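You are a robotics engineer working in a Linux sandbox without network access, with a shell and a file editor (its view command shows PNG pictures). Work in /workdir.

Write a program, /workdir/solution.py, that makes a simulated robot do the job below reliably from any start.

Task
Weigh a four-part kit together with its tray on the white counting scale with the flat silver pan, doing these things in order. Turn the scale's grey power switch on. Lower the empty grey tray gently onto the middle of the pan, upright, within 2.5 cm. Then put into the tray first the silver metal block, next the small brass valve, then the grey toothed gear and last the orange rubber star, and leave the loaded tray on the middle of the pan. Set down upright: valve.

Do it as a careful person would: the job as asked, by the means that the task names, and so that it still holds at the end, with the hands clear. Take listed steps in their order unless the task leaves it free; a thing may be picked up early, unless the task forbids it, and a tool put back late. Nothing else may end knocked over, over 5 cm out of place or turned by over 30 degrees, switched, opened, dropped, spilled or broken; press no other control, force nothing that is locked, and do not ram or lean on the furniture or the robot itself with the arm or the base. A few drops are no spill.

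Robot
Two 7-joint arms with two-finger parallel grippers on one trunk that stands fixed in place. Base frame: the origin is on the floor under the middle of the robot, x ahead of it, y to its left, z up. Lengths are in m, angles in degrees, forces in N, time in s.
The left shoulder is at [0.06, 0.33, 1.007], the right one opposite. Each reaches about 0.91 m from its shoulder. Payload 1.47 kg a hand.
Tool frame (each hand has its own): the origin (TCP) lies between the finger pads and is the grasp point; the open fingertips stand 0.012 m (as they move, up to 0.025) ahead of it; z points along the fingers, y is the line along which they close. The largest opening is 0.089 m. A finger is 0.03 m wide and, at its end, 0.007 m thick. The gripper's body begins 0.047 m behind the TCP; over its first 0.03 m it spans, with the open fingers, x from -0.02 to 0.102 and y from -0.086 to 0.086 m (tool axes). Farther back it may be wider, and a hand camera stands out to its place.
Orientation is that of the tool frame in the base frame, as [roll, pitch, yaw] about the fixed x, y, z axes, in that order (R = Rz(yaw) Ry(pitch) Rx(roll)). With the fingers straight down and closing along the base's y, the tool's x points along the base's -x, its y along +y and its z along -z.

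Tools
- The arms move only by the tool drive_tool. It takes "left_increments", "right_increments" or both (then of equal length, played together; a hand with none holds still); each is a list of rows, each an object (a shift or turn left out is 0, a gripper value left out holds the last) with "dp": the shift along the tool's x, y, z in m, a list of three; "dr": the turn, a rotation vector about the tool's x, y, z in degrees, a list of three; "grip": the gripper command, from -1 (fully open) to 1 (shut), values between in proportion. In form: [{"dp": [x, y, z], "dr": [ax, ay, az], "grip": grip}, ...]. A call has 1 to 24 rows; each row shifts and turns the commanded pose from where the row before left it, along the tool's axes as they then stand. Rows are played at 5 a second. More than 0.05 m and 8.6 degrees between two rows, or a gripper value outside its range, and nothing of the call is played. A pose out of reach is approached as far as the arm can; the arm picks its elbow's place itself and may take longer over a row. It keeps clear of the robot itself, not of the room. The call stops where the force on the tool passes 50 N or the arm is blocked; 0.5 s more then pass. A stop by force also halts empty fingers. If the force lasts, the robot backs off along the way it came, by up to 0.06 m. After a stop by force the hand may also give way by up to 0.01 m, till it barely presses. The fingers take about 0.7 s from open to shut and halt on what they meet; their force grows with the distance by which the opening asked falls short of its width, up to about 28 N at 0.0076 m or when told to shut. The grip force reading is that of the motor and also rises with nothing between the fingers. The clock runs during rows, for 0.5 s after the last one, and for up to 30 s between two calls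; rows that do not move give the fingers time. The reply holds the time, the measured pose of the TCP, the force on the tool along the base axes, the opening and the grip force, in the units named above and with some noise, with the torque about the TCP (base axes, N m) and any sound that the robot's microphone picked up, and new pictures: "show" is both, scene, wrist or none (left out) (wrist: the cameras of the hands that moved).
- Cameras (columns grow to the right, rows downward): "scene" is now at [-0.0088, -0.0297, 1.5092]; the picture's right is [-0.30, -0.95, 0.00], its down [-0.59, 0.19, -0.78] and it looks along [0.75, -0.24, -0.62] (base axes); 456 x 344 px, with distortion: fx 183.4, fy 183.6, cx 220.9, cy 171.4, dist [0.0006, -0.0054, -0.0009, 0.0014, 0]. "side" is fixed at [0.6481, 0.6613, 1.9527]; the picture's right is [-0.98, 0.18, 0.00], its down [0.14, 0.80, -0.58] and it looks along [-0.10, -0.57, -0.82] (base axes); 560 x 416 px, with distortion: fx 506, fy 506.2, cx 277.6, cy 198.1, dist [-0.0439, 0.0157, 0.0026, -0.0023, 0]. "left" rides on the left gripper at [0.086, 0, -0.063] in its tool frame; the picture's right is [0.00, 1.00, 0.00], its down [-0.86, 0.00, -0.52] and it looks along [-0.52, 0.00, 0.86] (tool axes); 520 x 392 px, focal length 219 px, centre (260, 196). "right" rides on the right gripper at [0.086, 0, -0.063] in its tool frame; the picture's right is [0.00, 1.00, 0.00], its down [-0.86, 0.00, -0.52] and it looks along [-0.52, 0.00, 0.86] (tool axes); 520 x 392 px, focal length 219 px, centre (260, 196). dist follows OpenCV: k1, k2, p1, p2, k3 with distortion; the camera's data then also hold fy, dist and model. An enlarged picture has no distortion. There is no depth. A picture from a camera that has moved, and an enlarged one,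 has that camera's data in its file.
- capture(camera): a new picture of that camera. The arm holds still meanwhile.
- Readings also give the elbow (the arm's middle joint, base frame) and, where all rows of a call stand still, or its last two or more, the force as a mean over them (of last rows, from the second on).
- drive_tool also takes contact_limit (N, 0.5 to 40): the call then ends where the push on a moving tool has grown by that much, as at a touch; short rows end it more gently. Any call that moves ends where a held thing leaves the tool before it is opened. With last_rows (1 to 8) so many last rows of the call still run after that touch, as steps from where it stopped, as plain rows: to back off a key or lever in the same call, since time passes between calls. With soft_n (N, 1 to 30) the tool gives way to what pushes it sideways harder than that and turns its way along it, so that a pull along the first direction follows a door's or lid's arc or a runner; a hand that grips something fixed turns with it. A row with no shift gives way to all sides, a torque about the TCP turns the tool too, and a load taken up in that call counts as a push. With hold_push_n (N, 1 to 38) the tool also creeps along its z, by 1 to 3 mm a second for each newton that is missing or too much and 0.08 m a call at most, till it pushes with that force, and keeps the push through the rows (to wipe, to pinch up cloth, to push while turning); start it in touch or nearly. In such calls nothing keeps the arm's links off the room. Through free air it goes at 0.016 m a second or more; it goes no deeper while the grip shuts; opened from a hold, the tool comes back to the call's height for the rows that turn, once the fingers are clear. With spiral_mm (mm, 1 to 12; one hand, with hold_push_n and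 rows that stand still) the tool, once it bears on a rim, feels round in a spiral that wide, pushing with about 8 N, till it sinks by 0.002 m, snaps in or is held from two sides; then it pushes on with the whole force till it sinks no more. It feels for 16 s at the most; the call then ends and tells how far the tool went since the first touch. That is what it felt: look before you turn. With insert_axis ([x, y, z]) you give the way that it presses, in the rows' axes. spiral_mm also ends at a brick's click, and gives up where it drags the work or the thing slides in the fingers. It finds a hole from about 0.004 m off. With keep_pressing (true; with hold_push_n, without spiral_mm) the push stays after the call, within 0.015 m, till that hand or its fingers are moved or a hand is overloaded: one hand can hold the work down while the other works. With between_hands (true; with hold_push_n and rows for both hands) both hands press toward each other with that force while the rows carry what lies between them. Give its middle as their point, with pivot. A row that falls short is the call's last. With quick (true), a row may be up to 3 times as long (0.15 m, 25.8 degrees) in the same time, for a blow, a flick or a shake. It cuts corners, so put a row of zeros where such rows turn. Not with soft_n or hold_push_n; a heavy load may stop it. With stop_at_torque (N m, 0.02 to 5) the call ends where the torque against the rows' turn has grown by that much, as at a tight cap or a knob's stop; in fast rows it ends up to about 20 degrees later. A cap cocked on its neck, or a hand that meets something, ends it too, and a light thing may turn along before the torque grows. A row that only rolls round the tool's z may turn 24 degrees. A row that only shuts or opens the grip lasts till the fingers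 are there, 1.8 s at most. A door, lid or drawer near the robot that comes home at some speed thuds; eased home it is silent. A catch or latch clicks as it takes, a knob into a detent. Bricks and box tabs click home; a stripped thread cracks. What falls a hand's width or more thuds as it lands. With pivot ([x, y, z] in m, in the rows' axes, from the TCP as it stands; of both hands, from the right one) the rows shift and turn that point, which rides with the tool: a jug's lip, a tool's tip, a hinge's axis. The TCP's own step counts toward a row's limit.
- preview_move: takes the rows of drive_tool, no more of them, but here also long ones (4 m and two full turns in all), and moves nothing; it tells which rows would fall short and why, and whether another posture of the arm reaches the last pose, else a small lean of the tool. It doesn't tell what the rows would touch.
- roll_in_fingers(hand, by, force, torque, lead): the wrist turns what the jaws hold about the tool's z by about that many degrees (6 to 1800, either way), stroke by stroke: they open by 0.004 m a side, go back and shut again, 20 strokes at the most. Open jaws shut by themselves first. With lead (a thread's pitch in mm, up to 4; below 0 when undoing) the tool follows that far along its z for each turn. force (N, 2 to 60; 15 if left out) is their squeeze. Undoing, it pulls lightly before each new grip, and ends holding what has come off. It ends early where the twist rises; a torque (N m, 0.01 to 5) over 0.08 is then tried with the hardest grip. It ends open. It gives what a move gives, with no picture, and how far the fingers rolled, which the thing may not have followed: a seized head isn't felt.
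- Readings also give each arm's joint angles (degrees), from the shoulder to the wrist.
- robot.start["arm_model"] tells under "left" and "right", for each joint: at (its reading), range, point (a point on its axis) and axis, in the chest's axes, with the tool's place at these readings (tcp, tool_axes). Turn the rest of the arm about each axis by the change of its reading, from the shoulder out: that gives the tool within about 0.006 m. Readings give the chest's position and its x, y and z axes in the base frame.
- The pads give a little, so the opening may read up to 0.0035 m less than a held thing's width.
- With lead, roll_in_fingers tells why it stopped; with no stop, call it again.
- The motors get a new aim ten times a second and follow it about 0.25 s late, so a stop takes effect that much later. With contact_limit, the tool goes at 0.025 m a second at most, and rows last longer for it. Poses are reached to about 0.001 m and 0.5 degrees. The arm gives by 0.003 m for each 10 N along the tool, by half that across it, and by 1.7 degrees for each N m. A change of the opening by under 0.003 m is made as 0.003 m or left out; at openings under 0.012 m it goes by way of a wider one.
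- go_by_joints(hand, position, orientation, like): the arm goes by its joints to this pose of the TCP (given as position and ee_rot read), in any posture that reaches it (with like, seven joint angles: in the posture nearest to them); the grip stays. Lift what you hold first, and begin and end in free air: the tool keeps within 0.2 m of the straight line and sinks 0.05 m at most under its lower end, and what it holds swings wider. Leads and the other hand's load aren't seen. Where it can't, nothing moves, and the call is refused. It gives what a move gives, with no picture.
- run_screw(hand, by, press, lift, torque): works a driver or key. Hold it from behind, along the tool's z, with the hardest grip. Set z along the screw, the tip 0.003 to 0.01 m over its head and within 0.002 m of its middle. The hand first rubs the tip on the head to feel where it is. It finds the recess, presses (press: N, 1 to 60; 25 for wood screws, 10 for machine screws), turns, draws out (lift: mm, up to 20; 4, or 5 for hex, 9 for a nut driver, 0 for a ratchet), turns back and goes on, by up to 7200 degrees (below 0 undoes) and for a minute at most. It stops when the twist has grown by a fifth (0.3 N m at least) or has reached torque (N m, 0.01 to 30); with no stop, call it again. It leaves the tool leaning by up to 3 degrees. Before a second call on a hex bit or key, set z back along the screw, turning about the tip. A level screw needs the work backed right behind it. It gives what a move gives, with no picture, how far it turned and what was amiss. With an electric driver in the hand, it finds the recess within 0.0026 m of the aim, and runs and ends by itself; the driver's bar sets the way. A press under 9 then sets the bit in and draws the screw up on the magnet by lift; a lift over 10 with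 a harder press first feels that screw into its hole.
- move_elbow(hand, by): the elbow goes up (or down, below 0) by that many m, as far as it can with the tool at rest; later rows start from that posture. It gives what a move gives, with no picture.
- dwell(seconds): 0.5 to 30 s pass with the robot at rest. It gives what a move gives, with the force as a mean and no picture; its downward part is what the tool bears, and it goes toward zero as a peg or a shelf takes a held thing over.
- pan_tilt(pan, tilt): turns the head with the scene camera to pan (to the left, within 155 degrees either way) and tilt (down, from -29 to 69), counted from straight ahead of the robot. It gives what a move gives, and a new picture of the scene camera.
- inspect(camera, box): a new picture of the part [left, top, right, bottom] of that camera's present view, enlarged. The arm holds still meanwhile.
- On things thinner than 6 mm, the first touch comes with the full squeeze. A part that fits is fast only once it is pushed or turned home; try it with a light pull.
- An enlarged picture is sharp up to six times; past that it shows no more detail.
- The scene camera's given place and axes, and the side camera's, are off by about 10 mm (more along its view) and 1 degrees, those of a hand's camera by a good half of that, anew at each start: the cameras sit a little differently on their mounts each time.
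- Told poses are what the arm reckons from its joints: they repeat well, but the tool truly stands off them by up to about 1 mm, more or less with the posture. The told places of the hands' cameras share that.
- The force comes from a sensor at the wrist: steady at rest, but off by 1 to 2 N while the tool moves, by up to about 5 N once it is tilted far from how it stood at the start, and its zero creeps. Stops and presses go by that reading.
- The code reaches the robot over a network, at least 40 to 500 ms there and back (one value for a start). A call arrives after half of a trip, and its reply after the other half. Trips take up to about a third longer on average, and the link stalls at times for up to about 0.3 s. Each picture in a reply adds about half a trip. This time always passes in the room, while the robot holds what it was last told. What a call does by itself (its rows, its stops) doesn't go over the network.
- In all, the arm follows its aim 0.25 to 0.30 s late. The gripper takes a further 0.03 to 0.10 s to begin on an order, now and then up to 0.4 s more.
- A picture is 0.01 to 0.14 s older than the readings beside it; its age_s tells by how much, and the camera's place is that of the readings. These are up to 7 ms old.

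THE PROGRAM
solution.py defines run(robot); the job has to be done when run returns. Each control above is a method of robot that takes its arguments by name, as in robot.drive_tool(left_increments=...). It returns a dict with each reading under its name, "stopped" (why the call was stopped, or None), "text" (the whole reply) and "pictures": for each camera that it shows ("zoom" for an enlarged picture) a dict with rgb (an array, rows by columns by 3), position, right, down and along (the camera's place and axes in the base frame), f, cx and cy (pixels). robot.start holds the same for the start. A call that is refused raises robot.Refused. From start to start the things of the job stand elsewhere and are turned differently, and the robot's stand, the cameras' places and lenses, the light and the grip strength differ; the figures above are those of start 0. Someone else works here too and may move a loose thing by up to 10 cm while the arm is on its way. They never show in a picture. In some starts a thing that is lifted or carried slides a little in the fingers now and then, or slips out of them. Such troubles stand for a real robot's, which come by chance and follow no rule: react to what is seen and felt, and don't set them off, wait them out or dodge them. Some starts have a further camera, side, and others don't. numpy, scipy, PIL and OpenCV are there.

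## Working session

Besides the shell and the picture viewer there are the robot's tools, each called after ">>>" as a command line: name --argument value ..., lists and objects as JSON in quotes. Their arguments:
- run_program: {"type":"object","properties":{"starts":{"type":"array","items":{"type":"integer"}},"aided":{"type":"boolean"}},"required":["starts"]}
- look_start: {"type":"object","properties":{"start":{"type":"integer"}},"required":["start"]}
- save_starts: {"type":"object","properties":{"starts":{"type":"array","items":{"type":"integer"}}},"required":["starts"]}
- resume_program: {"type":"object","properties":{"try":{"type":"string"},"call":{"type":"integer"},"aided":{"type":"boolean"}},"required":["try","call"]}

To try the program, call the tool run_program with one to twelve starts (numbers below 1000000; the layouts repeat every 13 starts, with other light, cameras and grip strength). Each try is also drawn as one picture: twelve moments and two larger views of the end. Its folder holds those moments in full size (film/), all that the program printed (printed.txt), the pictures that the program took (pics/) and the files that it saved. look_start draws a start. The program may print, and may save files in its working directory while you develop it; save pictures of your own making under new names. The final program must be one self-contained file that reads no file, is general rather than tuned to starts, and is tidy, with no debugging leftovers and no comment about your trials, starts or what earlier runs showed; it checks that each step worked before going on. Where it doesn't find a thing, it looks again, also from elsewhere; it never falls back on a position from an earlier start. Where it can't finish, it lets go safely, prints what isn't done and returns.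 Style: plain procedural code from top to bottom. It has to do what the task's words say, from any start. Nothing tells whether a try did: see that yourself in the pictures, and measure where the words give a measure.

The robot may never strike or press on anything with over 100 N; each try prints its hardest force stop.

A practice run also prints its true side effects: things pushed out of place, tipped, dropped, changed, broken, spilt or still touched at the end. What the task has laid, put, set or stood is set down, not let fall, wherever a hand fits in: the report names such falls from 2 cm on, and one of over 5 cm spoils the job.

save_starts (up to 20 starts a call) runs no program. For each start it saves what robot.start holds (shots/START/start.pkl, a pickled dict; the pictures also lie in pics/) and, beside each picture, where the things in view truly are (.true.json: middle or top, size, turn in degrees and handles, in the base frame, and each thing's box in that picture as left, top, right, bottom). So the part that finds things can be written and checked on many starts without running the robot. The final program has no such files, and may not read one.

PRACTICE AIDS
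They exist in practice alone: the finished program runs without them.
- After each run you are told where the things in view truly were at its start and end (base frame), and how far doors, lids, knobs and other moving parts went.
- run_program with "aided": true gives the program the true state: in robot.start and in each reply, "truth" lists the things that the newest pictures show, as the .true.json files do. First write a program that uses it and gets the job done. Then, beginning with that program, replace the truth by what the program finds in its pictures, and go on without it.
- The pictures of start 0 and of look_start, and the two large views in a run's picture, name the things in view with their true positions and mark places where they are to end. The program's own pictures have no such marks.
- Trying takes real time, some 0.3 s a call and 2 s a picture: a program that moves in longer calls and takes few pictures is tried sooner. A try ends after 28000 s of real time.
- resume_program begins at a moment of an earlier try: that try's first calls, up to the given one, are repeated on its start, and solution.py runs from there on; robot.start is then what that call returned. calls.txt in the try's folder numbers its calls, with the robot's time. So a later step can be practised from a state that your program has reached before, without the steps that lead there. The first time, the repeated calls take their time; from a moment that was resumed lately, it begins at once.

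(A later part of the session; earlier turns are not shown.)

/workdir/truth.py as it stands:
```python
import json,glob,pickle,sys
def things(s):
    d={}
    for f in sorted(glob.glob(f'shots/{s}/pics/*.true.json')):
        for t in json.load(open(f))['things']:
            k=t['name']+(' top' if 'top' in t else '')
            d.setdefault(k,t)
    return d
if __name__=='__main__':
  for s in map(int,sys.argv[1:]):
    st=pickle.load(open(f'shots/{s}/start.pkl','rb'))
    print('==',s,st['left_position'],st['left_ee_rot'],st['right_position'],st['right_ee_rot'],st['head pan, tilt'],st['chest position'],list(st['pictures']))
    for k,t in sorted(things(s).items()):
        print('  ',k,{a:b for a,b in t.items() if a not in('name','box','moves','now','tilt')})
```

View /workdir/v/side_a.png

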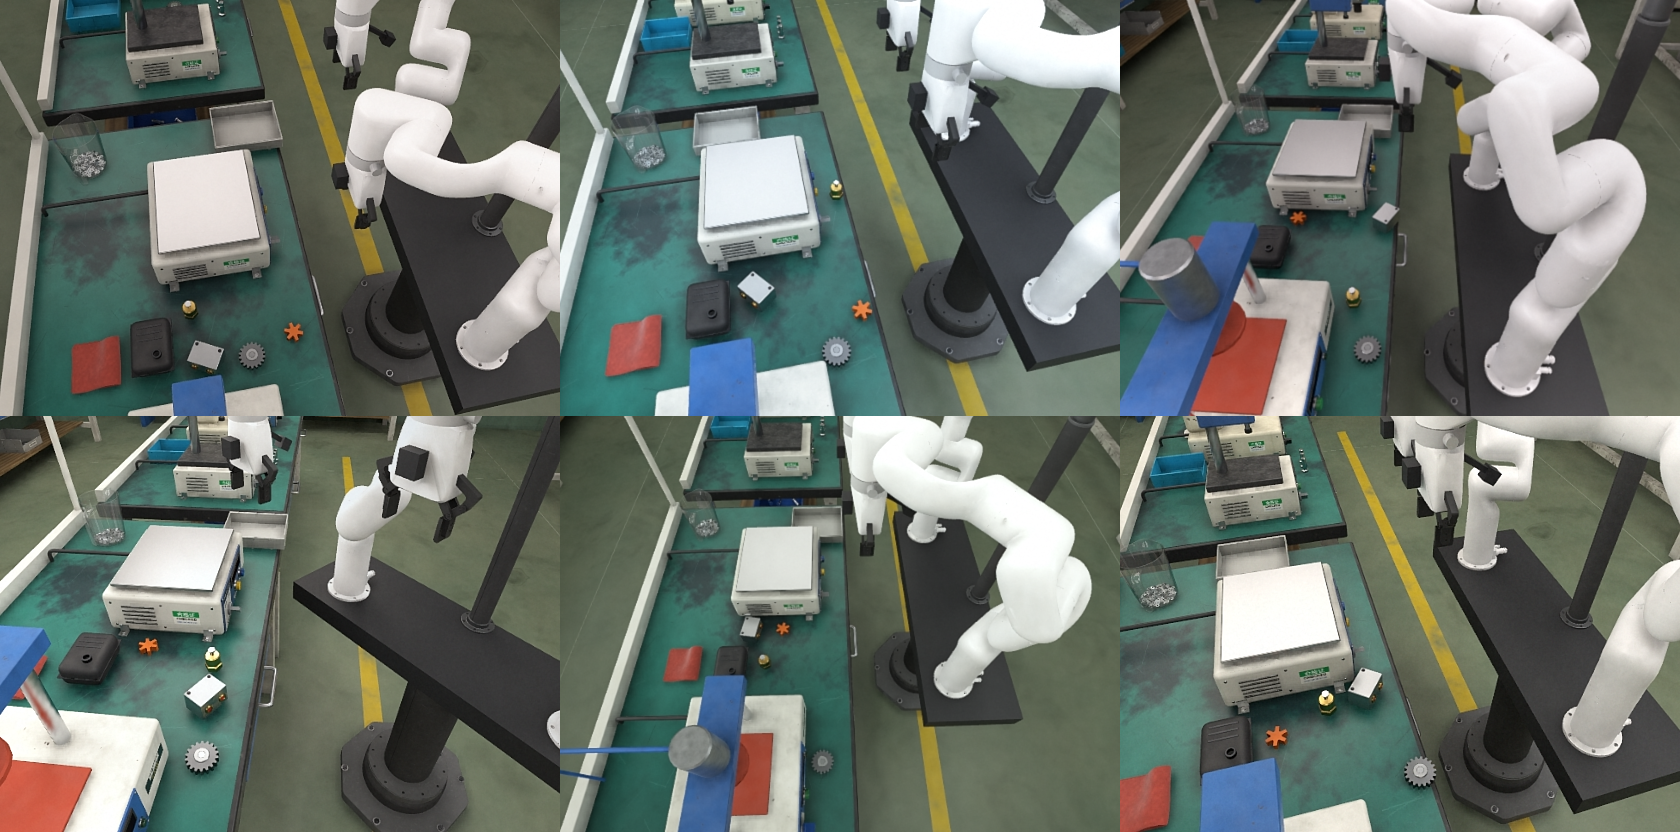

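View /workdir/v/side_b.png

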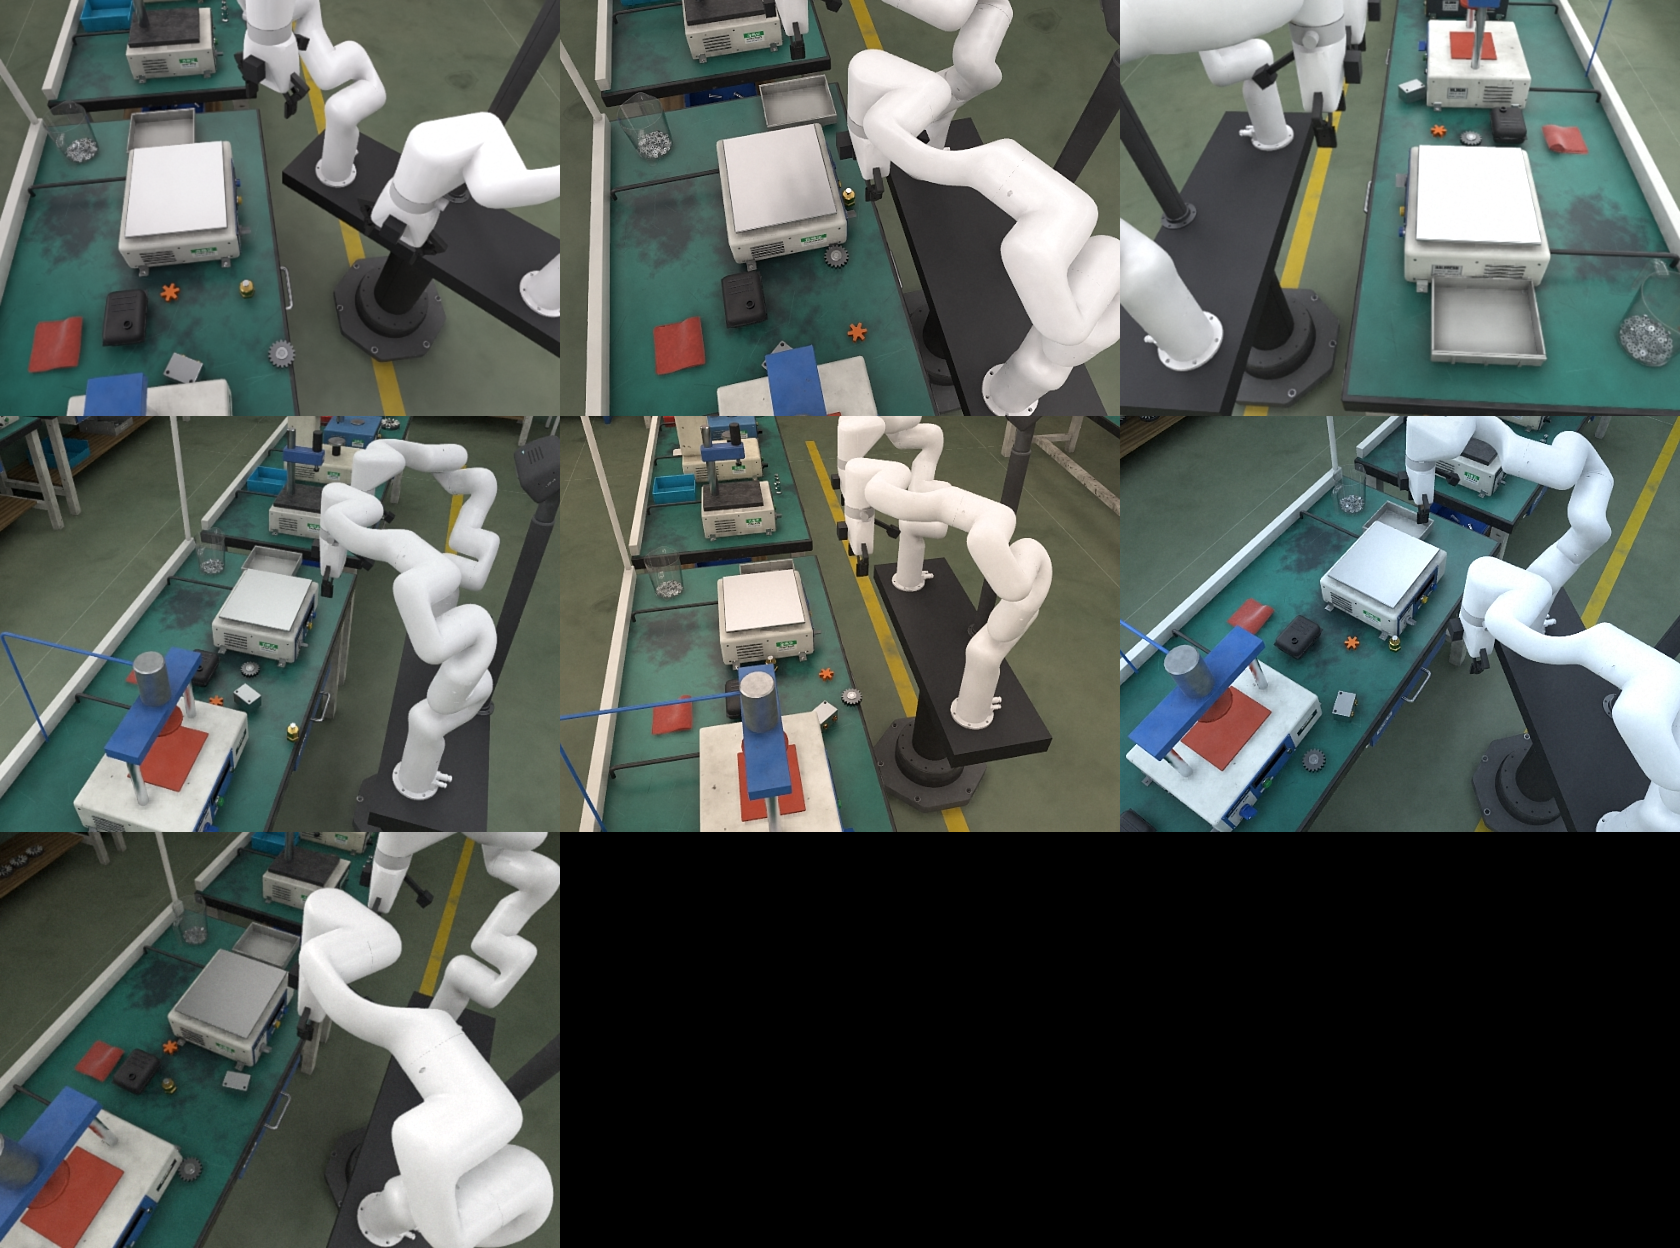

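```bash
cd /workdir; python3 -c "
from PIL import Image
import numpy as np
W=Image.new('RGB',(456*4,344*4))
for i,s in enumerate(range(13)):
    W.paste(Image.open(f'shots/{s}/pics/000_scene.png'),(456*(i%4),344*(i//4)))
W.save(f'v/scene.png')
W=Image.new('RGB',(520*4,392*3))
for i,s in enumerate([1,2,3,4,7,11]):
  for j,c in enumerate(['right','left']):
    k=2*i+j
    W.paste(Image.open(f'shots/{s}/pics/000_{c}.png'),(520*(k%4),392*(k//4)))
W.save(f'v/wr.png')
"
```

```text
(no output)
```

View /workdir/v/scene.png

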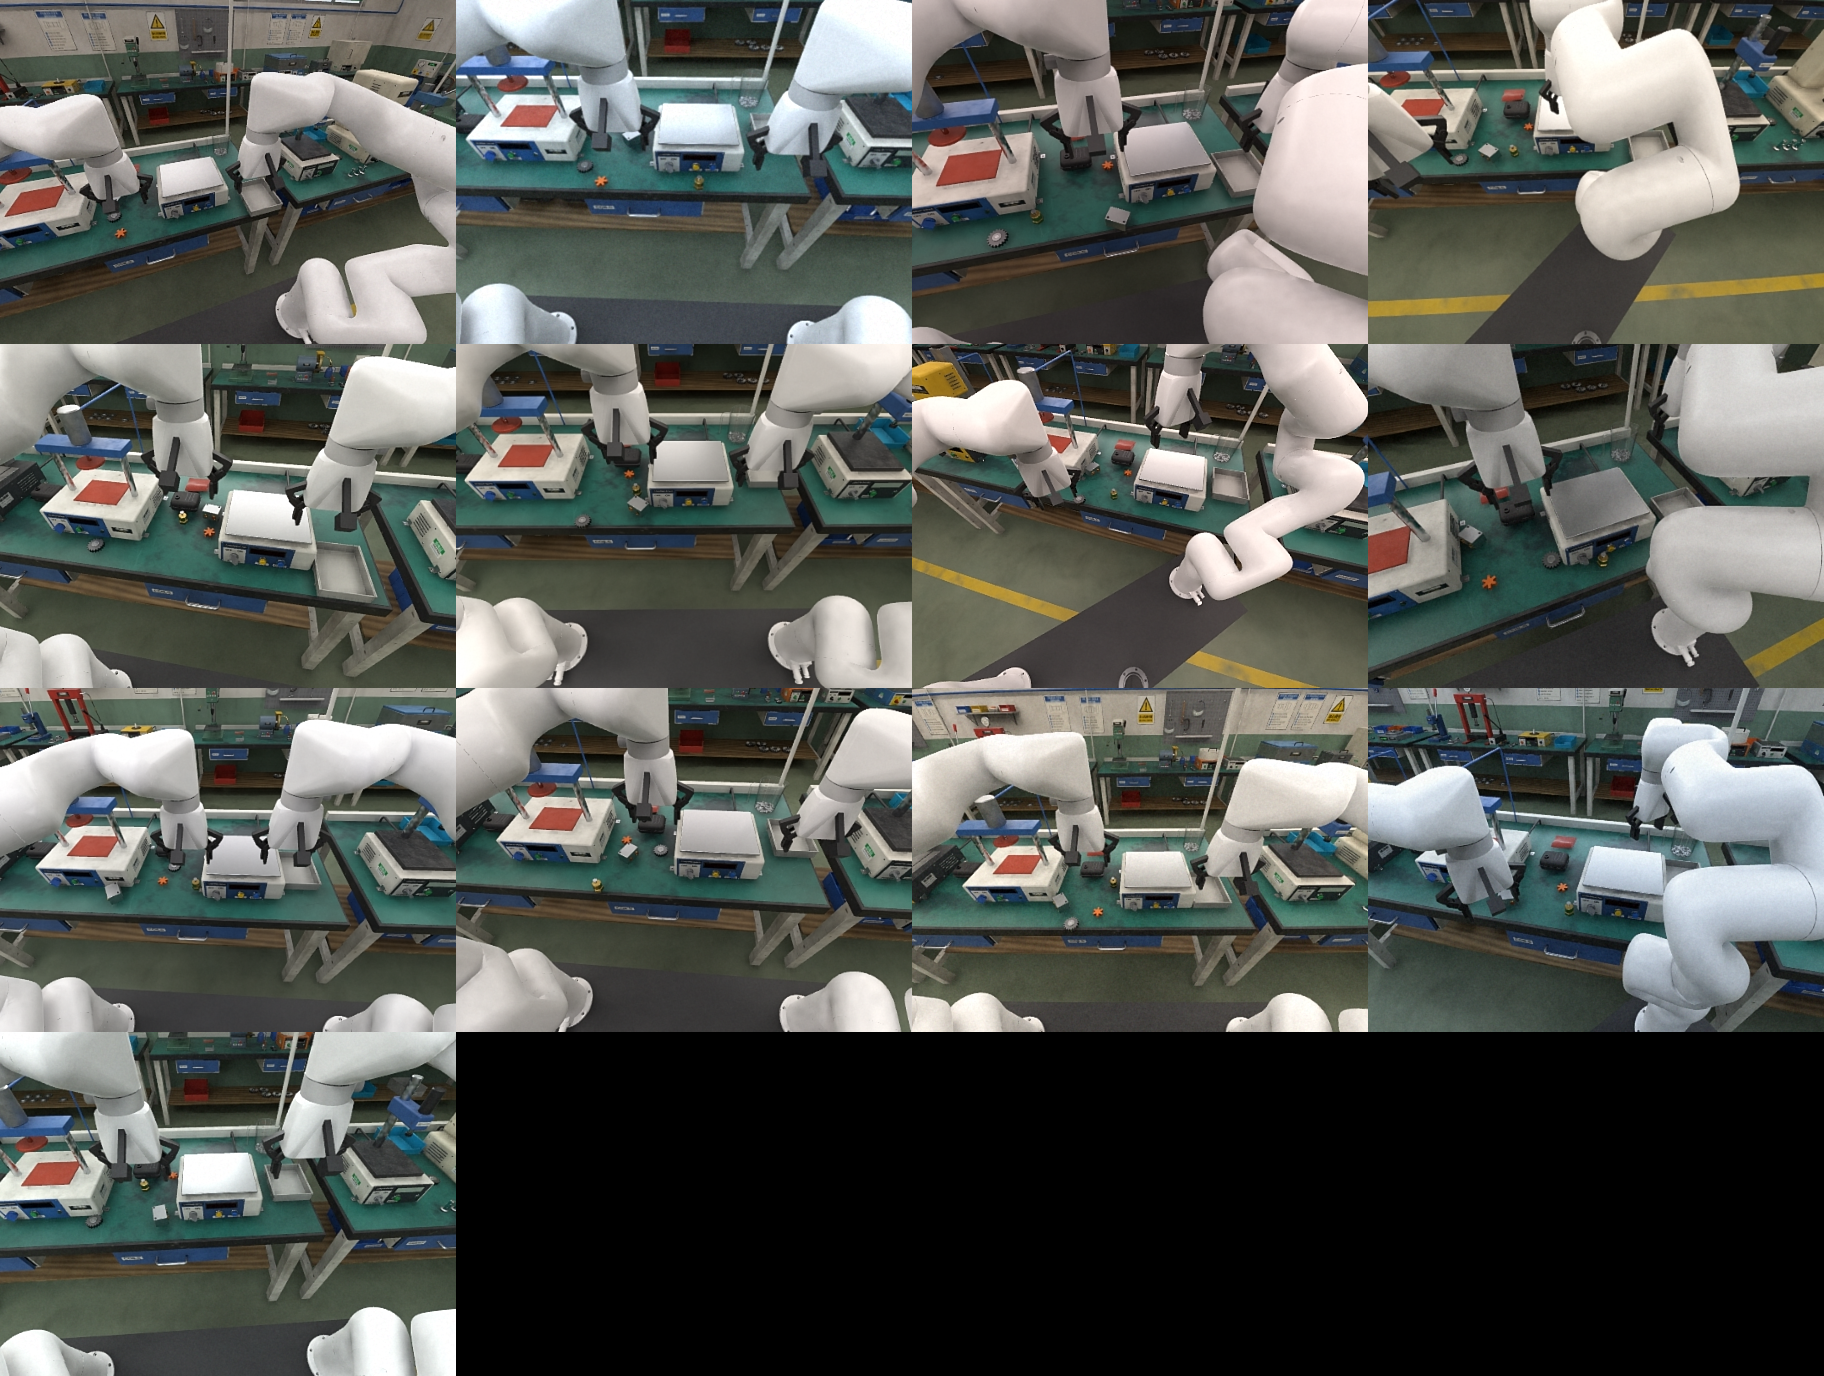

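View /workdir/v/wr.png

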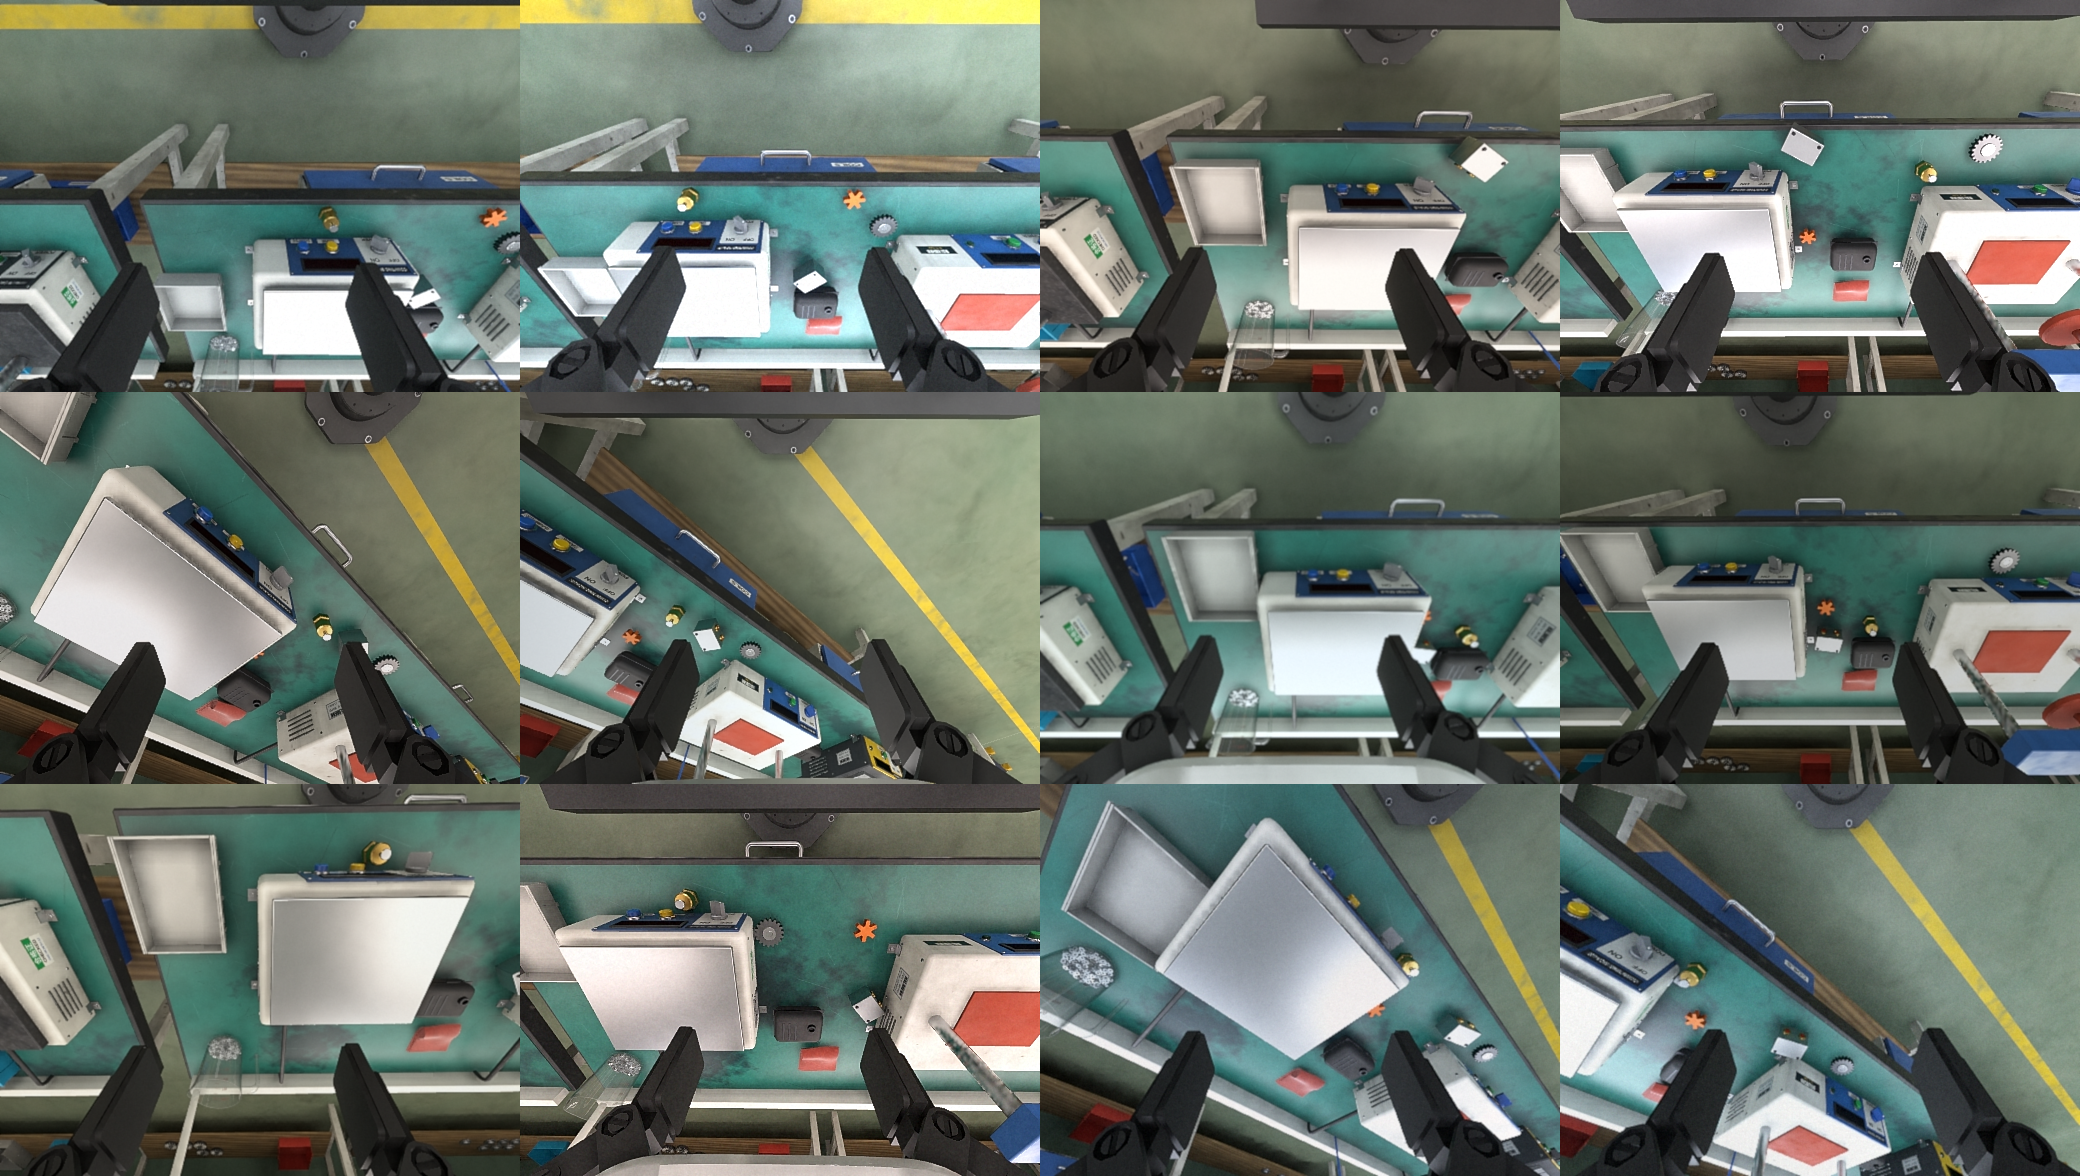

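>>> save_starts --starts '[13,14,15,16,17,18,19,20,21,22,23,24,25,1000,1001,54321,777777]'

```text
shots/13: start.pkl, pics/000_scene.true.json, pics/000_right.true.json, pics/000_left.true.json, pics/000_side.true.json
shots/14: start.pkl, pics/000_scene.true.json, pics/000_right.true.json, pics/000_left.true.json, pics/000_side.true.json
shots/15: start.pkl, pics/000_scene.true.json, pics/000_right.true.json, pics/000_left.true.json, pics/000_side.true.json
shots/16: start.pkl, pics/000_scene.true.json, pics/000_right.true.json, pics/000_left.true.json, pics/000_side.true.json
shots/17: start.pkl, pics/000_scene.true.json, pics/000_right.true.json, pics/000_left.true.json, pics/000_side.true.json
shots/18: start.pkl, pics/000_scene.true.json, pics/000_right.true.json, pics/000_left.true.json, pics/000_side.true.json
shots/19: start.pkl, pics/000_scene.true.json, pics/000_right.true.json, pics/000_left.true.json, pics/000_side.true.json
shots/20: start.pkl, pics/000_scene.true.json, pics/000_right.true.json, pics/000_left.true.json, pics/000_side.true.json
shots/21: start.pkl, pics/000_scene.true.json, pics/000_right.true.json, pics/000_left.true.json, pics/000_side.true.json
shots/22: start.pkl, pics/000_scene.true.json, pics/000_right.true.json, pics/000_left.true.json, pics/000_side.true.json
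shots/23: start.pkl, pics/000_scene.true.json, pics/000_right.true.json, pics/000_left.true.json, pics/000_side.true.json
shots/24: start.pkl, pics/000_scene.true.json, pics/000_right.true.json, pics/000_left.true.json, pics/000_side.true.json
shots/25: start.pkl, pics/000_scene.true.json, pics/000_right.true.json, pics/000_left.true.json, pics/000_side.true.json
shots/1000: start.pkl, pics/000_scene.true.json, pics/000_right.true.json, pics/000_left.true.json, pics/000_side.true.json
shots/1001: start.pkl, pics/000_scene.true.json, pics/000_right.true.json, pics/000_left.true.json, pics/000_side.true.json
shots/54321: start.pkl, pics/000_scene.true.json, pics/000_right.true.json, pics/000_left.true.json, pics/000_side.true.json
shots/777777: start.pkl, pics/000_scene.true.json, pics/000_right.true.json, pics/000_left.true.json, pics/000_side.true.json
```

```bash
cd /workdir; cat > lay.py <<'E'
from truth import *
import numpy as np,os
for s in sorted(map(int,os.listdir('shots')),key=lambda s:(s%13,s)):
    d=things(s); st=pickle.load(open(f'shots/{s}/start.pkl','rb'))
    p=d['scale pan top']; a=np.radians(p['yaw']+90); R=np.array([[np.cos(a),-np.sin(a)],[np.sin(a),np.cos(a)]]); o=np.array(p['top'][:2])
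    f=lambda c:'(%.3f %.3f)'%tuple(R.T@(np.array(c[:2])-o))
    out=f"{s%13:2d} {s:6d} pan{p['top']} {p['yaw']+90:.0f} "
    for k,n in (('counting tray','T'),('valve block','B'),('poppet valve','V'),('hardened pump gear','G'),('coupling spider','S')):
        out+= n+(f(d[k]['centre'])+'%4.0f '%(d[k]['yaw']-p['yaw']-90) if k in d else ' none ')
    print(out,'side' in st['pictures'],[round(st['pictures'][c]['f']) for c in ('left','right','scene')])
E
python3 lay.py; cat shots/*/pics/*.true.json | grep -o '"name": "[^"]*"' | sort | uniq -c
```

```text
 0      0 pan[0.68, -0.1, 0.926] 0 T(-0.147 -0.315) -90 B(0.042 0.365) 153 V(0.069 0.243)-168 G(-0.059 0.374) 180 S(-0.163 0.337)  91  True [219, 219, 183]
 0     13 pan[0.68, -0.1, 0.926] 0 T(-0.147 -0.315) -90 B(0.042 0.365) 153 V(0.069 0.243)-168 G(-0.059 0.374) 180 S(-0.163 0.337)  91  True [219, 219, 207]
 0   1001 pan[0.68, -0.1, 0.926] 0 T(-0.147 -0.315) -90 B(0.042 0.365) 153 V(0.069 0.243)-168 G(-0.059 0.374) 180 S(-0.163 0.337)  91  True [219, 219, 205]
 0 777777 pan[0.68, -0.1, 0.926] 0 T(-0.147 -0.315) -90 B(0.042 0.365) 153 V(0.069 0.243)-168 G(-0.059 0.374) 180 S(-0.163 0.337)  91  True [219, 219, 230]
 1      1 pan[0.73, -0.05, 0.926] 0 T(0.081 -0.326) -90 B(0.023 0.262) 131 V(-0.210 -0.005)-162 G(-0.129 0.425)   7 S(-0.202 0.345)-154  True [219, 219, 243]
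 1     14 pan[0.73, -0.05, 0.926] 0 T(0.081 -0.326) -90 B(0.023 0.262) 131 V(-0.210 -0.005)-162 G(-0.129 0.425)   7 S(-0.202 0.345)-154  True [219, 219, 234]
 2      2 pan[0.58, -0.25, 0.926] 0 T(-0.094 -0.298) -90 B(-0.206 0.199)  60 V(-0.144 0.460)  98 G(-0.190 0.579)  89 S(0.051 0.199) -54  True [219, 219, 236]
 2     15 pan[0.58, -0.25, 0.926] 0 T(-0.094 -0.298) -90 B(-0.206 0.199)  60 V(-0.144 0.460)  98 G(-0.190 0.579)  89 S(0.051 0.199) -54  True [219, 219, 240]
 3      3 pan[0.481, -0.552, 0.926] -45 T(-0.153 -0.327) -90 B(-0.144 0.354)-124 V(-0.136 0.257)  92 G(-0.163 0.478)  58 S(0.025 0.215) -16  True [219, 219, 198]
 3     16 pan[0.481, -0.552, 0.926] -45 T(-0.153 -0.327) -90 B(-0.144 0.354)-124 V(-0.136 0.257)  92 G(-0.163 0.478)  58 S(0.025 0.215) -16  True [219, 219, 210]
 4      4 pan[0.63, -0.05, 0.926] 0 T(-0.128 -0.253) -90 B(0.082 0.222)-100 V(0.030 0.335) 120 G(-0.149 0.626)-101 S(-0.018 0.215) -47  True [219, 219, 237]
 4     17 pan[0.63, -0.05, 0.926] 0 T(-0.128 -0.253) -90 B(0.082 0.222)-100 V(0.030 0.335) 120 G(-0.149 0.626)-101 S(-0.018 0.215) -47  True [219, 219, 221]
 5      5 pan[0.68, -0.05, 0.926] 0 T(0.062 -0.338) -90 B(-0.156 0.198)-127 V(-0.070 0.215) -53 G(-0.215 0.405) -14 S(0.039 0.260)-109  True [219, 219, 226]
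 5     18 pan[0.68, -0.05, 0.926] 0 T(0.062 -0.338) -90 B(-0.156 0.198)-127 V(-0.070 0.215) -53 G(-0.215 0.405) -14 S(0.039 0.260)-109  True [219, 219, 247]
 6      6 pan[0.481, -0.552, 0.926] -45 T(0.070 -0.291) -90 B(-0.006 0.427) -26 V(-0.151 0.253)  31 G(-0.216 0.412) 183 S(0.034 0.236) -56  True [219, 219, 183]
 6     19 pan[0.481, -0.552, 0.926] -45 T(0.069 -0.291) -90 B(-0.006 0.427) -26 V(-0.151 0.253)  31 G(-0.216 0.412) 183 S(0.034 0.236) -56  True [219, 219, 219]
 7      7 pan[0.48, -0.25, 0.926] 0 T(-0.099 -0.311) -90 B(0.070 0.423)-140 V(-0.170 0.040)  45 G(-0.104 0.193) -48 S(-0.109 0.390)-131  True [219, 219, 237]
 7     20 pan[0.48, -0.25, 0.926] 0 T(-0.099 -0.311) -90 B(0.070 0.423)-140 V(-0.170 0.040)  45 G(-0.104 0.193) -48 S(-0.109 0.390)-131  True [219, 219, 214]
 7  54321 pan[0.48, -0.25, 0.926] 0 T(-0.099 -0.311) -90 B(0.070 0.423)-140 V(-0.170 0.040)  45 G(-0.104 0.193) -48 S(-0.109 0.390)-131  True [219, 219, 191]
 8      8 pan[0.63, -0.05, 0.926] 0 T(0.016 -0.242) -90 B(-0.148 0.523)-146 V(-0.088 0.193)  70 G(0.025 0.312)-170 S(-0.065 0.344) 165  True [219, 219, 206]
 8     21 pan[0.63, -0.05, 0.926] 0 T(0.016 -0.242) -90 B(-0.148 0.523)-146 V(-0.088 0.193)  70 G(0.025 0.312)-170 S(-0.065 0.344) 165  True [219, 219, 238]
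 9      9 pan[0.63, -0.1, 0.926] 0 T(0.090 -0.328) -90 B(-0.054 0.355) -27 V(-0.218 0.436) -46 G(-0.016 0.227)-157 S(0.035 0.385) -81  True [219, 219, 225]
 9     22 pan[0.63, -0.1, 0.926] 0 T(0.090 -0.328) -90 B(-0.054 0.355) -27 V(-0.218 0.436) -46 G(-0.016 0.227)-157 S(0.035 0.385) -81  True [219, 219, 239]
10     10 pan[0.63, -0.1, 0.926] 0 T(-0.037 -0.242) -90 B(-0.122 0.427)-143 V(-0.002 0.202)  87 G(-0.218 0.360)  90 S(-0.162 0.257)  -9  True [219, 219, 184]
10     23 pan[0.63, -0.1, 0.926] 0 T(-0.037 -0.242) -90 B(-0.122 0.427)-143 V(-0.002 0.202)  87 G(-0.218 0.360)  90 S(-0.162 0.257)  -9  True [219, 219, 223]
11     11 pan[0.481, -0.552, 0.926] -45 T(0.098 -0.240) -90 B(-0.146 0.431) -70 V(-0.153 0.185) 103 G(-0.163 0.591) 180 S(-0.039 0.244) 141  True [219, 219, 238]
11     24 pan[0.481, -0.552, 0.926] -45 T(0.098 -0.240) -90 B(-0.146 0.431) -70 V(-0.153 0.185) 103 G(-0.163 0.591) 180 S(-0.039 0.244) 141  True [219, 219, 232]
12     12 pan[0.68, -0.05, 0.926] 0 T(0.038 -0.310) -90 B(-0.130 0.231)  13 V(0.043 0.319) -69 G(-0.131 0.488)-171 S(0.119 0.203)   1  True [219, 219, 226]
12     25 pan[0.68, -0.05, 0.926] 0 T(0.038 -0.310) -90 B(-0.130 0.231)  13 V(0.043 0.319) -69 G(-0.131 0.488)-171 S(0.119 0.203)   1  True [219, 219, 246]
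12   1000 pan[0.68, -0.05, 0.926] 0 T(0.038 -0.310) -90 B(-0.130 0.231)  13 V(0.043 0.319) -69 G(-0.131 0.488)-171 S(0.119 0.203)   1  True [219, 219, 199]
      8 "name": "coils drawer"
    120 "name": "counting scale power switch"
    120 "name": "counting scale sample button"
    120 "name": "counting scale tare button"
    240 "name": "counting tray"
    120 "name": "coupling spider"
    120 "name": "hardened pump gear"
     84 "name": "poppet stem"
    120 "name": "poppet valve"
    228 "name": "scale pan"
      8 "name": "silencer"
    120 "name": "valve block"
```

```bash
cd /workdir; cat > lib0.py <<'E'
import numpy as np, cv2, pickle, os
from scipy.spatial.transform import Rotation as Rot
S={}
def note(r):
    S.update({k:v for k,v in r.items() if k!='pictures'}); return r
def pose(h):
    return np.array(S[h+'_position']), Rot.from_euler('xyz',S[h+'_ee_rot'],degrees=True).as_matrix()
def Rz(a): return Rot.from_euler('z',a,degrees=True).as_matrix()
def Ry(a): return Rot.from_euler('y',a,degrees=True).as_matrix()
def Rx(a): return Rot.from_euler('x',a,degrees=True).as_matrix()
DOWN=np.diag([-1.,1,-1])
def rows_to(p0,R0,p1,R1,step=0.045,turn=8.0):
    rv=Rot.from_matrix(R0.T@R1).as_rotvec(degrees=True)
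    n=max(1,int(np.ceil(max(np.linalg.norm(p1-p0)/step,np.linalg.norm(rv)/turn))))
    rows=[];R=R0
    for i in range(n):
        rows.append({'dp':(R.T@(p1-p0)/n).tolist(),'dr':(rv/n).tolist()})
        R=R@Rot.from_rotvec(rv/n,degrees=True).as_matrix()
    return rows
def move(robot,h,p,R=None,grip=None,step=0.045,turn=8.0,**kw):
    p0,R0=pose(h)
    if R is None:R=R0
    rows=rows_to(p0,R0,np.array(p,float),R,step,turn)
    if grip is not None: rows[0]['grip']=grip
    for i in range(0,len(rows),24):
        r=note(robot.drive_tool(**{h+'_increments':rows[i:i+24]},**kw))
        if r['stopped']: print('STOP',r['stopped']);break
    e=np.linalg.norm(pose(h)[0]-p)
    if e>0.002: print('miss',h,round(e,4),r['text'][:300])
    return r
def save(name,pic):
    pickle.dump(pic,open(name+'.pkl','wb'))
    cv2.imwrite(name+'.png',pic['rgb'][:,:,::-1])
def truth(r):
    d={}
    for t in r['truth']:
        d.setdefault(t['name']+(' top' if 'top' in t else ''),t)
    return d
E
cat > ex1.py <<'E'
def run(robot):
    note(robot.start); print(os.getcwd()); print(type(robot.start['truth']))
    h='left'
    sw=np.array([0.526,0.003,0.843])
    move(robot,h,[0.42,0.003,1.0],DOWN)
    r=robot.capture(camera=h); save('a',r['pictures'][h]); print(r['text'])
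    R=Ry(-30)@DOWN
    r=move(robot,h,sw-R[:,2]*0.09,R); print(r['text'])
    r=robot.capture(camera=h); save('b',r['pictures'][h])
    r=robot.inspect(camera=h,box=[170,120,350,260]); save('c',r['pictures']['zoom']); print(r['text'],{k:v for k,v in r['pictures']['zoom'].items() if k!='rgb'},r['pictures']['zoom']['rgb'].shape)
    R=Ry(-60)@DOWN
    r=move(robot,h,sw-R[:,2]*0.07+[0,0,0.0],R); print(r['text'])
    r=robot.capture(camera=h); save('d',r['pictures'][h])
    r=robot.inspect(camera='side',box=[240,160,420,300]); save('e',r['pictures']['zoom'])
    move(robot,h,[0.42,0.003,1.0],DOWN)
    for n,p in (('blk',[0.722,0.265]),('val',[0.749,0.143]),('gear',[0.621,0.274]),('star',[0.517,0.237])):
        move(robot,h,[pose(h)[0][0],pose(h)[0][1],1.0],DOWN)
        move(robot,h,[p[0]-0.04,p[1],1.0],DOWN)
        if n!='val':move(robot,h,[p[0]-0.04,p[1],0.95],DOWN)
        r=robot.capture(camera=h); save(n,r['pictures'][h])
    move(robot,h,[0.45,0.2,1.05],DOWN)
    h='right'
    move(robot,h,[0.48,-0.415,1.0],DOWN)
    r=robot.capture(camera=h); save('tray',r['pictures'][h])
E
cat lib0.py ex1.py > solution.py
```

```text
(no output)
```

>>> run_program --starts '[0]' --aided true

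```text
start 0: the program ran to its end; ended at 26 s after 27 calls; force stops 0; side effects: none; picture: runs/003_start0/film.png
truly, at the start (base frame, m): counting scale power switch middle [0.526, 0.003, 0.843], turned to 0.0 degrees (shut 0.0, open 90.0); counting tray middle [0.533, -0.415, 0.82], turned -90.0 degrees; scale pan top [0.68, -0.1, 0.926], turned -90.0 degrees; valve block middle [0.722, 0.265, 0.822], turned 153.0 degrees; counting tray top [0.533, -0.415, 0.804], turned -90.0 degrees; poppet valve middle [0.749, 0.143, 0.82], turned -168.0 degrees; hardened pump gear middle [0.621, 0.274, 0.809], turned 180.0 degrees; coupling spider middle [0.517, 0.237, 0.807], turned 91.0 degrees; counting scale tare button middle [0.529, -0.095, 0.84], slid to -0.0 (shut 0.0, open 0.004); counting scale sample button middle [0.529, -0.155, 0.84], slid to -0.0 (shut 0.0, open 0.004); scale pan middle [0.68, -0.1, 0.921], slid to -0.0 (shut 0.0, open 0.005)
truly, at the end (base frame, m): counting scale power switch middle [0.526, 0.003, 0.843], turned to 0.0 degrees (shut 0.0, open 90.0); counting tray middle [0.533, -0.415, 0.82], turned -90.0 degrees; scale pan top [0.68, -0.1, 0.926], turned -90.0 degrees; valve block middle [0.722, 0.265, 0.822], turned 153.0 degrees; counting tray top [0.533, -0.415, 0.804], turned -90.0 degrees; poppet valve middle [0.749, 0.143, 0.82], turned -168.0 degrees; hardened pump gear middle [0.621, 0.274, 0.809], turned 180.0 degrees; coupling spider middle [0.517, 0.237, 0.807], turned 91.0 degrees; counting scale sample button middle [0.529, -0.155, 0.84], slid to -0.0 (shut 0.0, open 0.004); poppet stem middle [0.749, 0.143, 0.854], slid to -0.0 (shut 0.0, open 0.008); counting scale tare button middle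 [0.529, -0.095, 0.84], slid to -0.0 (shut 0.0, open 0.004); length gauge power switch middle [0.566, -0.747, 0.843], turned to 0.0 degrees (shut 0.0, open 90.0); scale pan middle [0.68, -0.1, 0.921], slid to -0.0 (shut 0.0, open 0.005); coils drawer middle [0.633, 0.1, 0.659], slid to 0.0 (shut 0.0, open 0.359); silencer middle [0.84, 0.22, 0.827], turned 90.0 degrees; air decay tester sealing pad middle [0.72, 0.56, 1.06], slid to 0.0 (shut 0.0, open 0.08)
truly, parts that move: counting scale power switch turns from 0 (shut) to 90 (open) degrees: 0 at the start, 0 to 0 on the way, 0 at the end; counting scale tare button slides from 0 (shut) to 4 (open) mm: -0 at the start, -0 to -0 on the way, -0 at the end; counting scale sample button slides from 0 (shut) to 4 (open) mm: -0 at the start, -0 to -0 on the way, -0 at the end; scale pan slides from 0 (shut) to 5 (open) mm: -0 at the start, -0 to -0 on the way, -0 at the end; poppet stem slides from 0 (shut) to 8 (open) mm: -0 at the start, -0 to -0 on the way, -0 at the end; coils drawer slides from 0 (shut) to 359 (open) mm: 0 at the start, 0 to 0 on the way, 0 at the end; air decay tester sealing pad slides from 0 (shut) to 80 (open) mm: 0 at the start, 0 to 0 on the way, 0 at the end; air decay tester test button slides from 0 (shut) to 4 (open) mm: -0 at the start, -0 to -0 on the way, -0 at the end
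/workdir/runs/003_start0
<class 'list'>
taken
clock: 3.1
left_position: [0.4816, 0.0024, 0.9204]
left_ee_rot: [-179.7, 30.0, -179.8]
left_ft_force: [-0.2, 0.4, 0.5]
left_moment: [-0.07, 0.03, -0.04]
left_opening: 0.0887
left_finger_force: 0.0
left_joint angles: [57.0, 3.9, -15.1, 128.5, -38.8, 30.3, -106.8]
left_elbow: [0.11, 0.278, 1.2961]
right_position: [0.3074, -0.2429, 1.1527]
right_ee_rot: [-179.9, 0.0, 180.0]
right_ft_force: [0.0, 0.3, 0.1]
right_moment: [-0.04, 0.01, 0.0]
right_opening: 0.0887
right_finger_force: 0.1
right_joint angles: [62.6, -44.1, -23.0, 118.4, -16.3, 102.8, -138.1]
right_elbow: [0.0001, -0.49, 1.2511]
left joints allow a turn about the tool's z of: [70.0, -280.0]
chest position: [-0.0002, 0.0003, 1.007]
chest axes: [[1.0, 0.0, 0.0001], [0.0, 1.0, -0.0001], [-0.0001, 0.0001, 1.0]]
head pan, tilt: [-17.7, 38.5]
2.80 times; it has an f, cx and cy of its own {'position': array([0.3756, 0.0029, 0.9314]), 'right': array([-0.0018,  1.    , -0.0064]), 'down': array([0.4814, 0.0066, 0.8765]), 'along': array([ 0.8765, -0.0015, -0.4814]), 'f': 614.2, 'cx': 260.0, 'cy': 212.8, 'age_s': 0.051} (392, 520, 3)
clock: 4.9
left_position: [0.4654, 0.004, 0.8781]
left_ee_rot: [179.6, 60.0, 179.7]
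left_ft_force: [-0.3, 0.2, 0.5]
left_moment: [-0.06, 0.04, -0.03]
left_opening: 0.0887
left_finger_force: 0.1
left_joint angles: [65.0, 8.9, -13.8, 136.5, -102.2, 42.4, -39.7]
left_elbow: [0.112, 0.2489, 1.2891]
right_position: [0.3075, -0.243, 1.1527]
right_ee_rot: [-179.9, 0.0, 180.0]
right_ft_force: [0.1, 0.3, 0.1]
right_moment: [-0.04, 0.02, 0.0]
right_opening: 0.0887
right_finger_force: 0.1
right_joint angles: [62.6, -44.0, -23.0, 118.4, -16.3, 102.9, -138.1]
right_elbow: [-0.0, -0.489, 1.251]
left joints allow a turn about the tool's z of: [130.0, -210.0]
chest position: [-0.0001, 0.0002, 1.007]
chest axes: [[1.0, 0.0, 0.0], [0.0, 1.0, 0.0], [0.0, 0.0, 1.0]]
head pan, tilt: [-17.7, 38.5]
```

```bash
cd /workdir; cat > mont.py <<'E'
import sys
from PIL import Image
def mont(files,out,cols=3,scale=1):
    ims=[Image.open(f).convert('RGB') if isinstance(f,str) else Image.fromarray(f) for f in files]
    w=int(max(i.width for i in ims)*scale);h=int(max(i.height for i in ims)*scale)
    W=Image.new('RGB',(w*cols,h*((len(ims)+cols-1)//cols)))
    for k,i in enumerate(ims): W.paste(i.resize((int(i.width*scale),int(i.height*scale)),Image.LANCZOS),(w*(k%cols),h*(k//cols)))
    W.save(out)
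if __name__=='__main__': mont(sys.argv[4:],sys.argv[1],int(sys.argv[2]),float(sys.argv[3]))
E
cd runs/003_start0; ls . film pics; cat calls.txt | head -5; python3 ../../mont.py ../../v/m.png 3 1 a.png b.png c.png d.png e.png blk.png val.png gear.png tray.png
```

```text
.:
a.pkl
a.png
b.pkl
b.png
blk.pkl
blk.png
c.pkl
c.png
calls.txt
d.pkl
d.png
e.pkl
e.png
film
film.png
gear.pkl
gear.png
pics
printed.txt
solution.py
star.pkl
star.png
tray.pkl
tray.png
val.pkl
val.png

film:
00_0s.png
01_0s.png
02_5s.png
03_5s.png
04_11s.png
05_11s.png
06_18s.png
07_18s.png
08_24s.png
09_24s.png
10_26s.png
11_26s.png

pics:
000_left.json
000_left.png
000_right.json
000_right.png
000_scene.json
000_scene.png
000_side.json
000_side.png
002_left.json
002_left.png
004_left.json
004_left.png
005_zoom.json
005_zoom.png
007_left.json
007_left.png
008_zoom.json
008_zoom.png
015_left.json
015_left.png
018_left.json
018_left.png
023_left.json
023_left.png
027_left.json
027_left.png
031_right.json
031_right.png
1 1.4 s drive_tool
2 1.6 s capture
3 3.1 s drive_tool
4 3.2 s capture
5 3.4 s inspect
```

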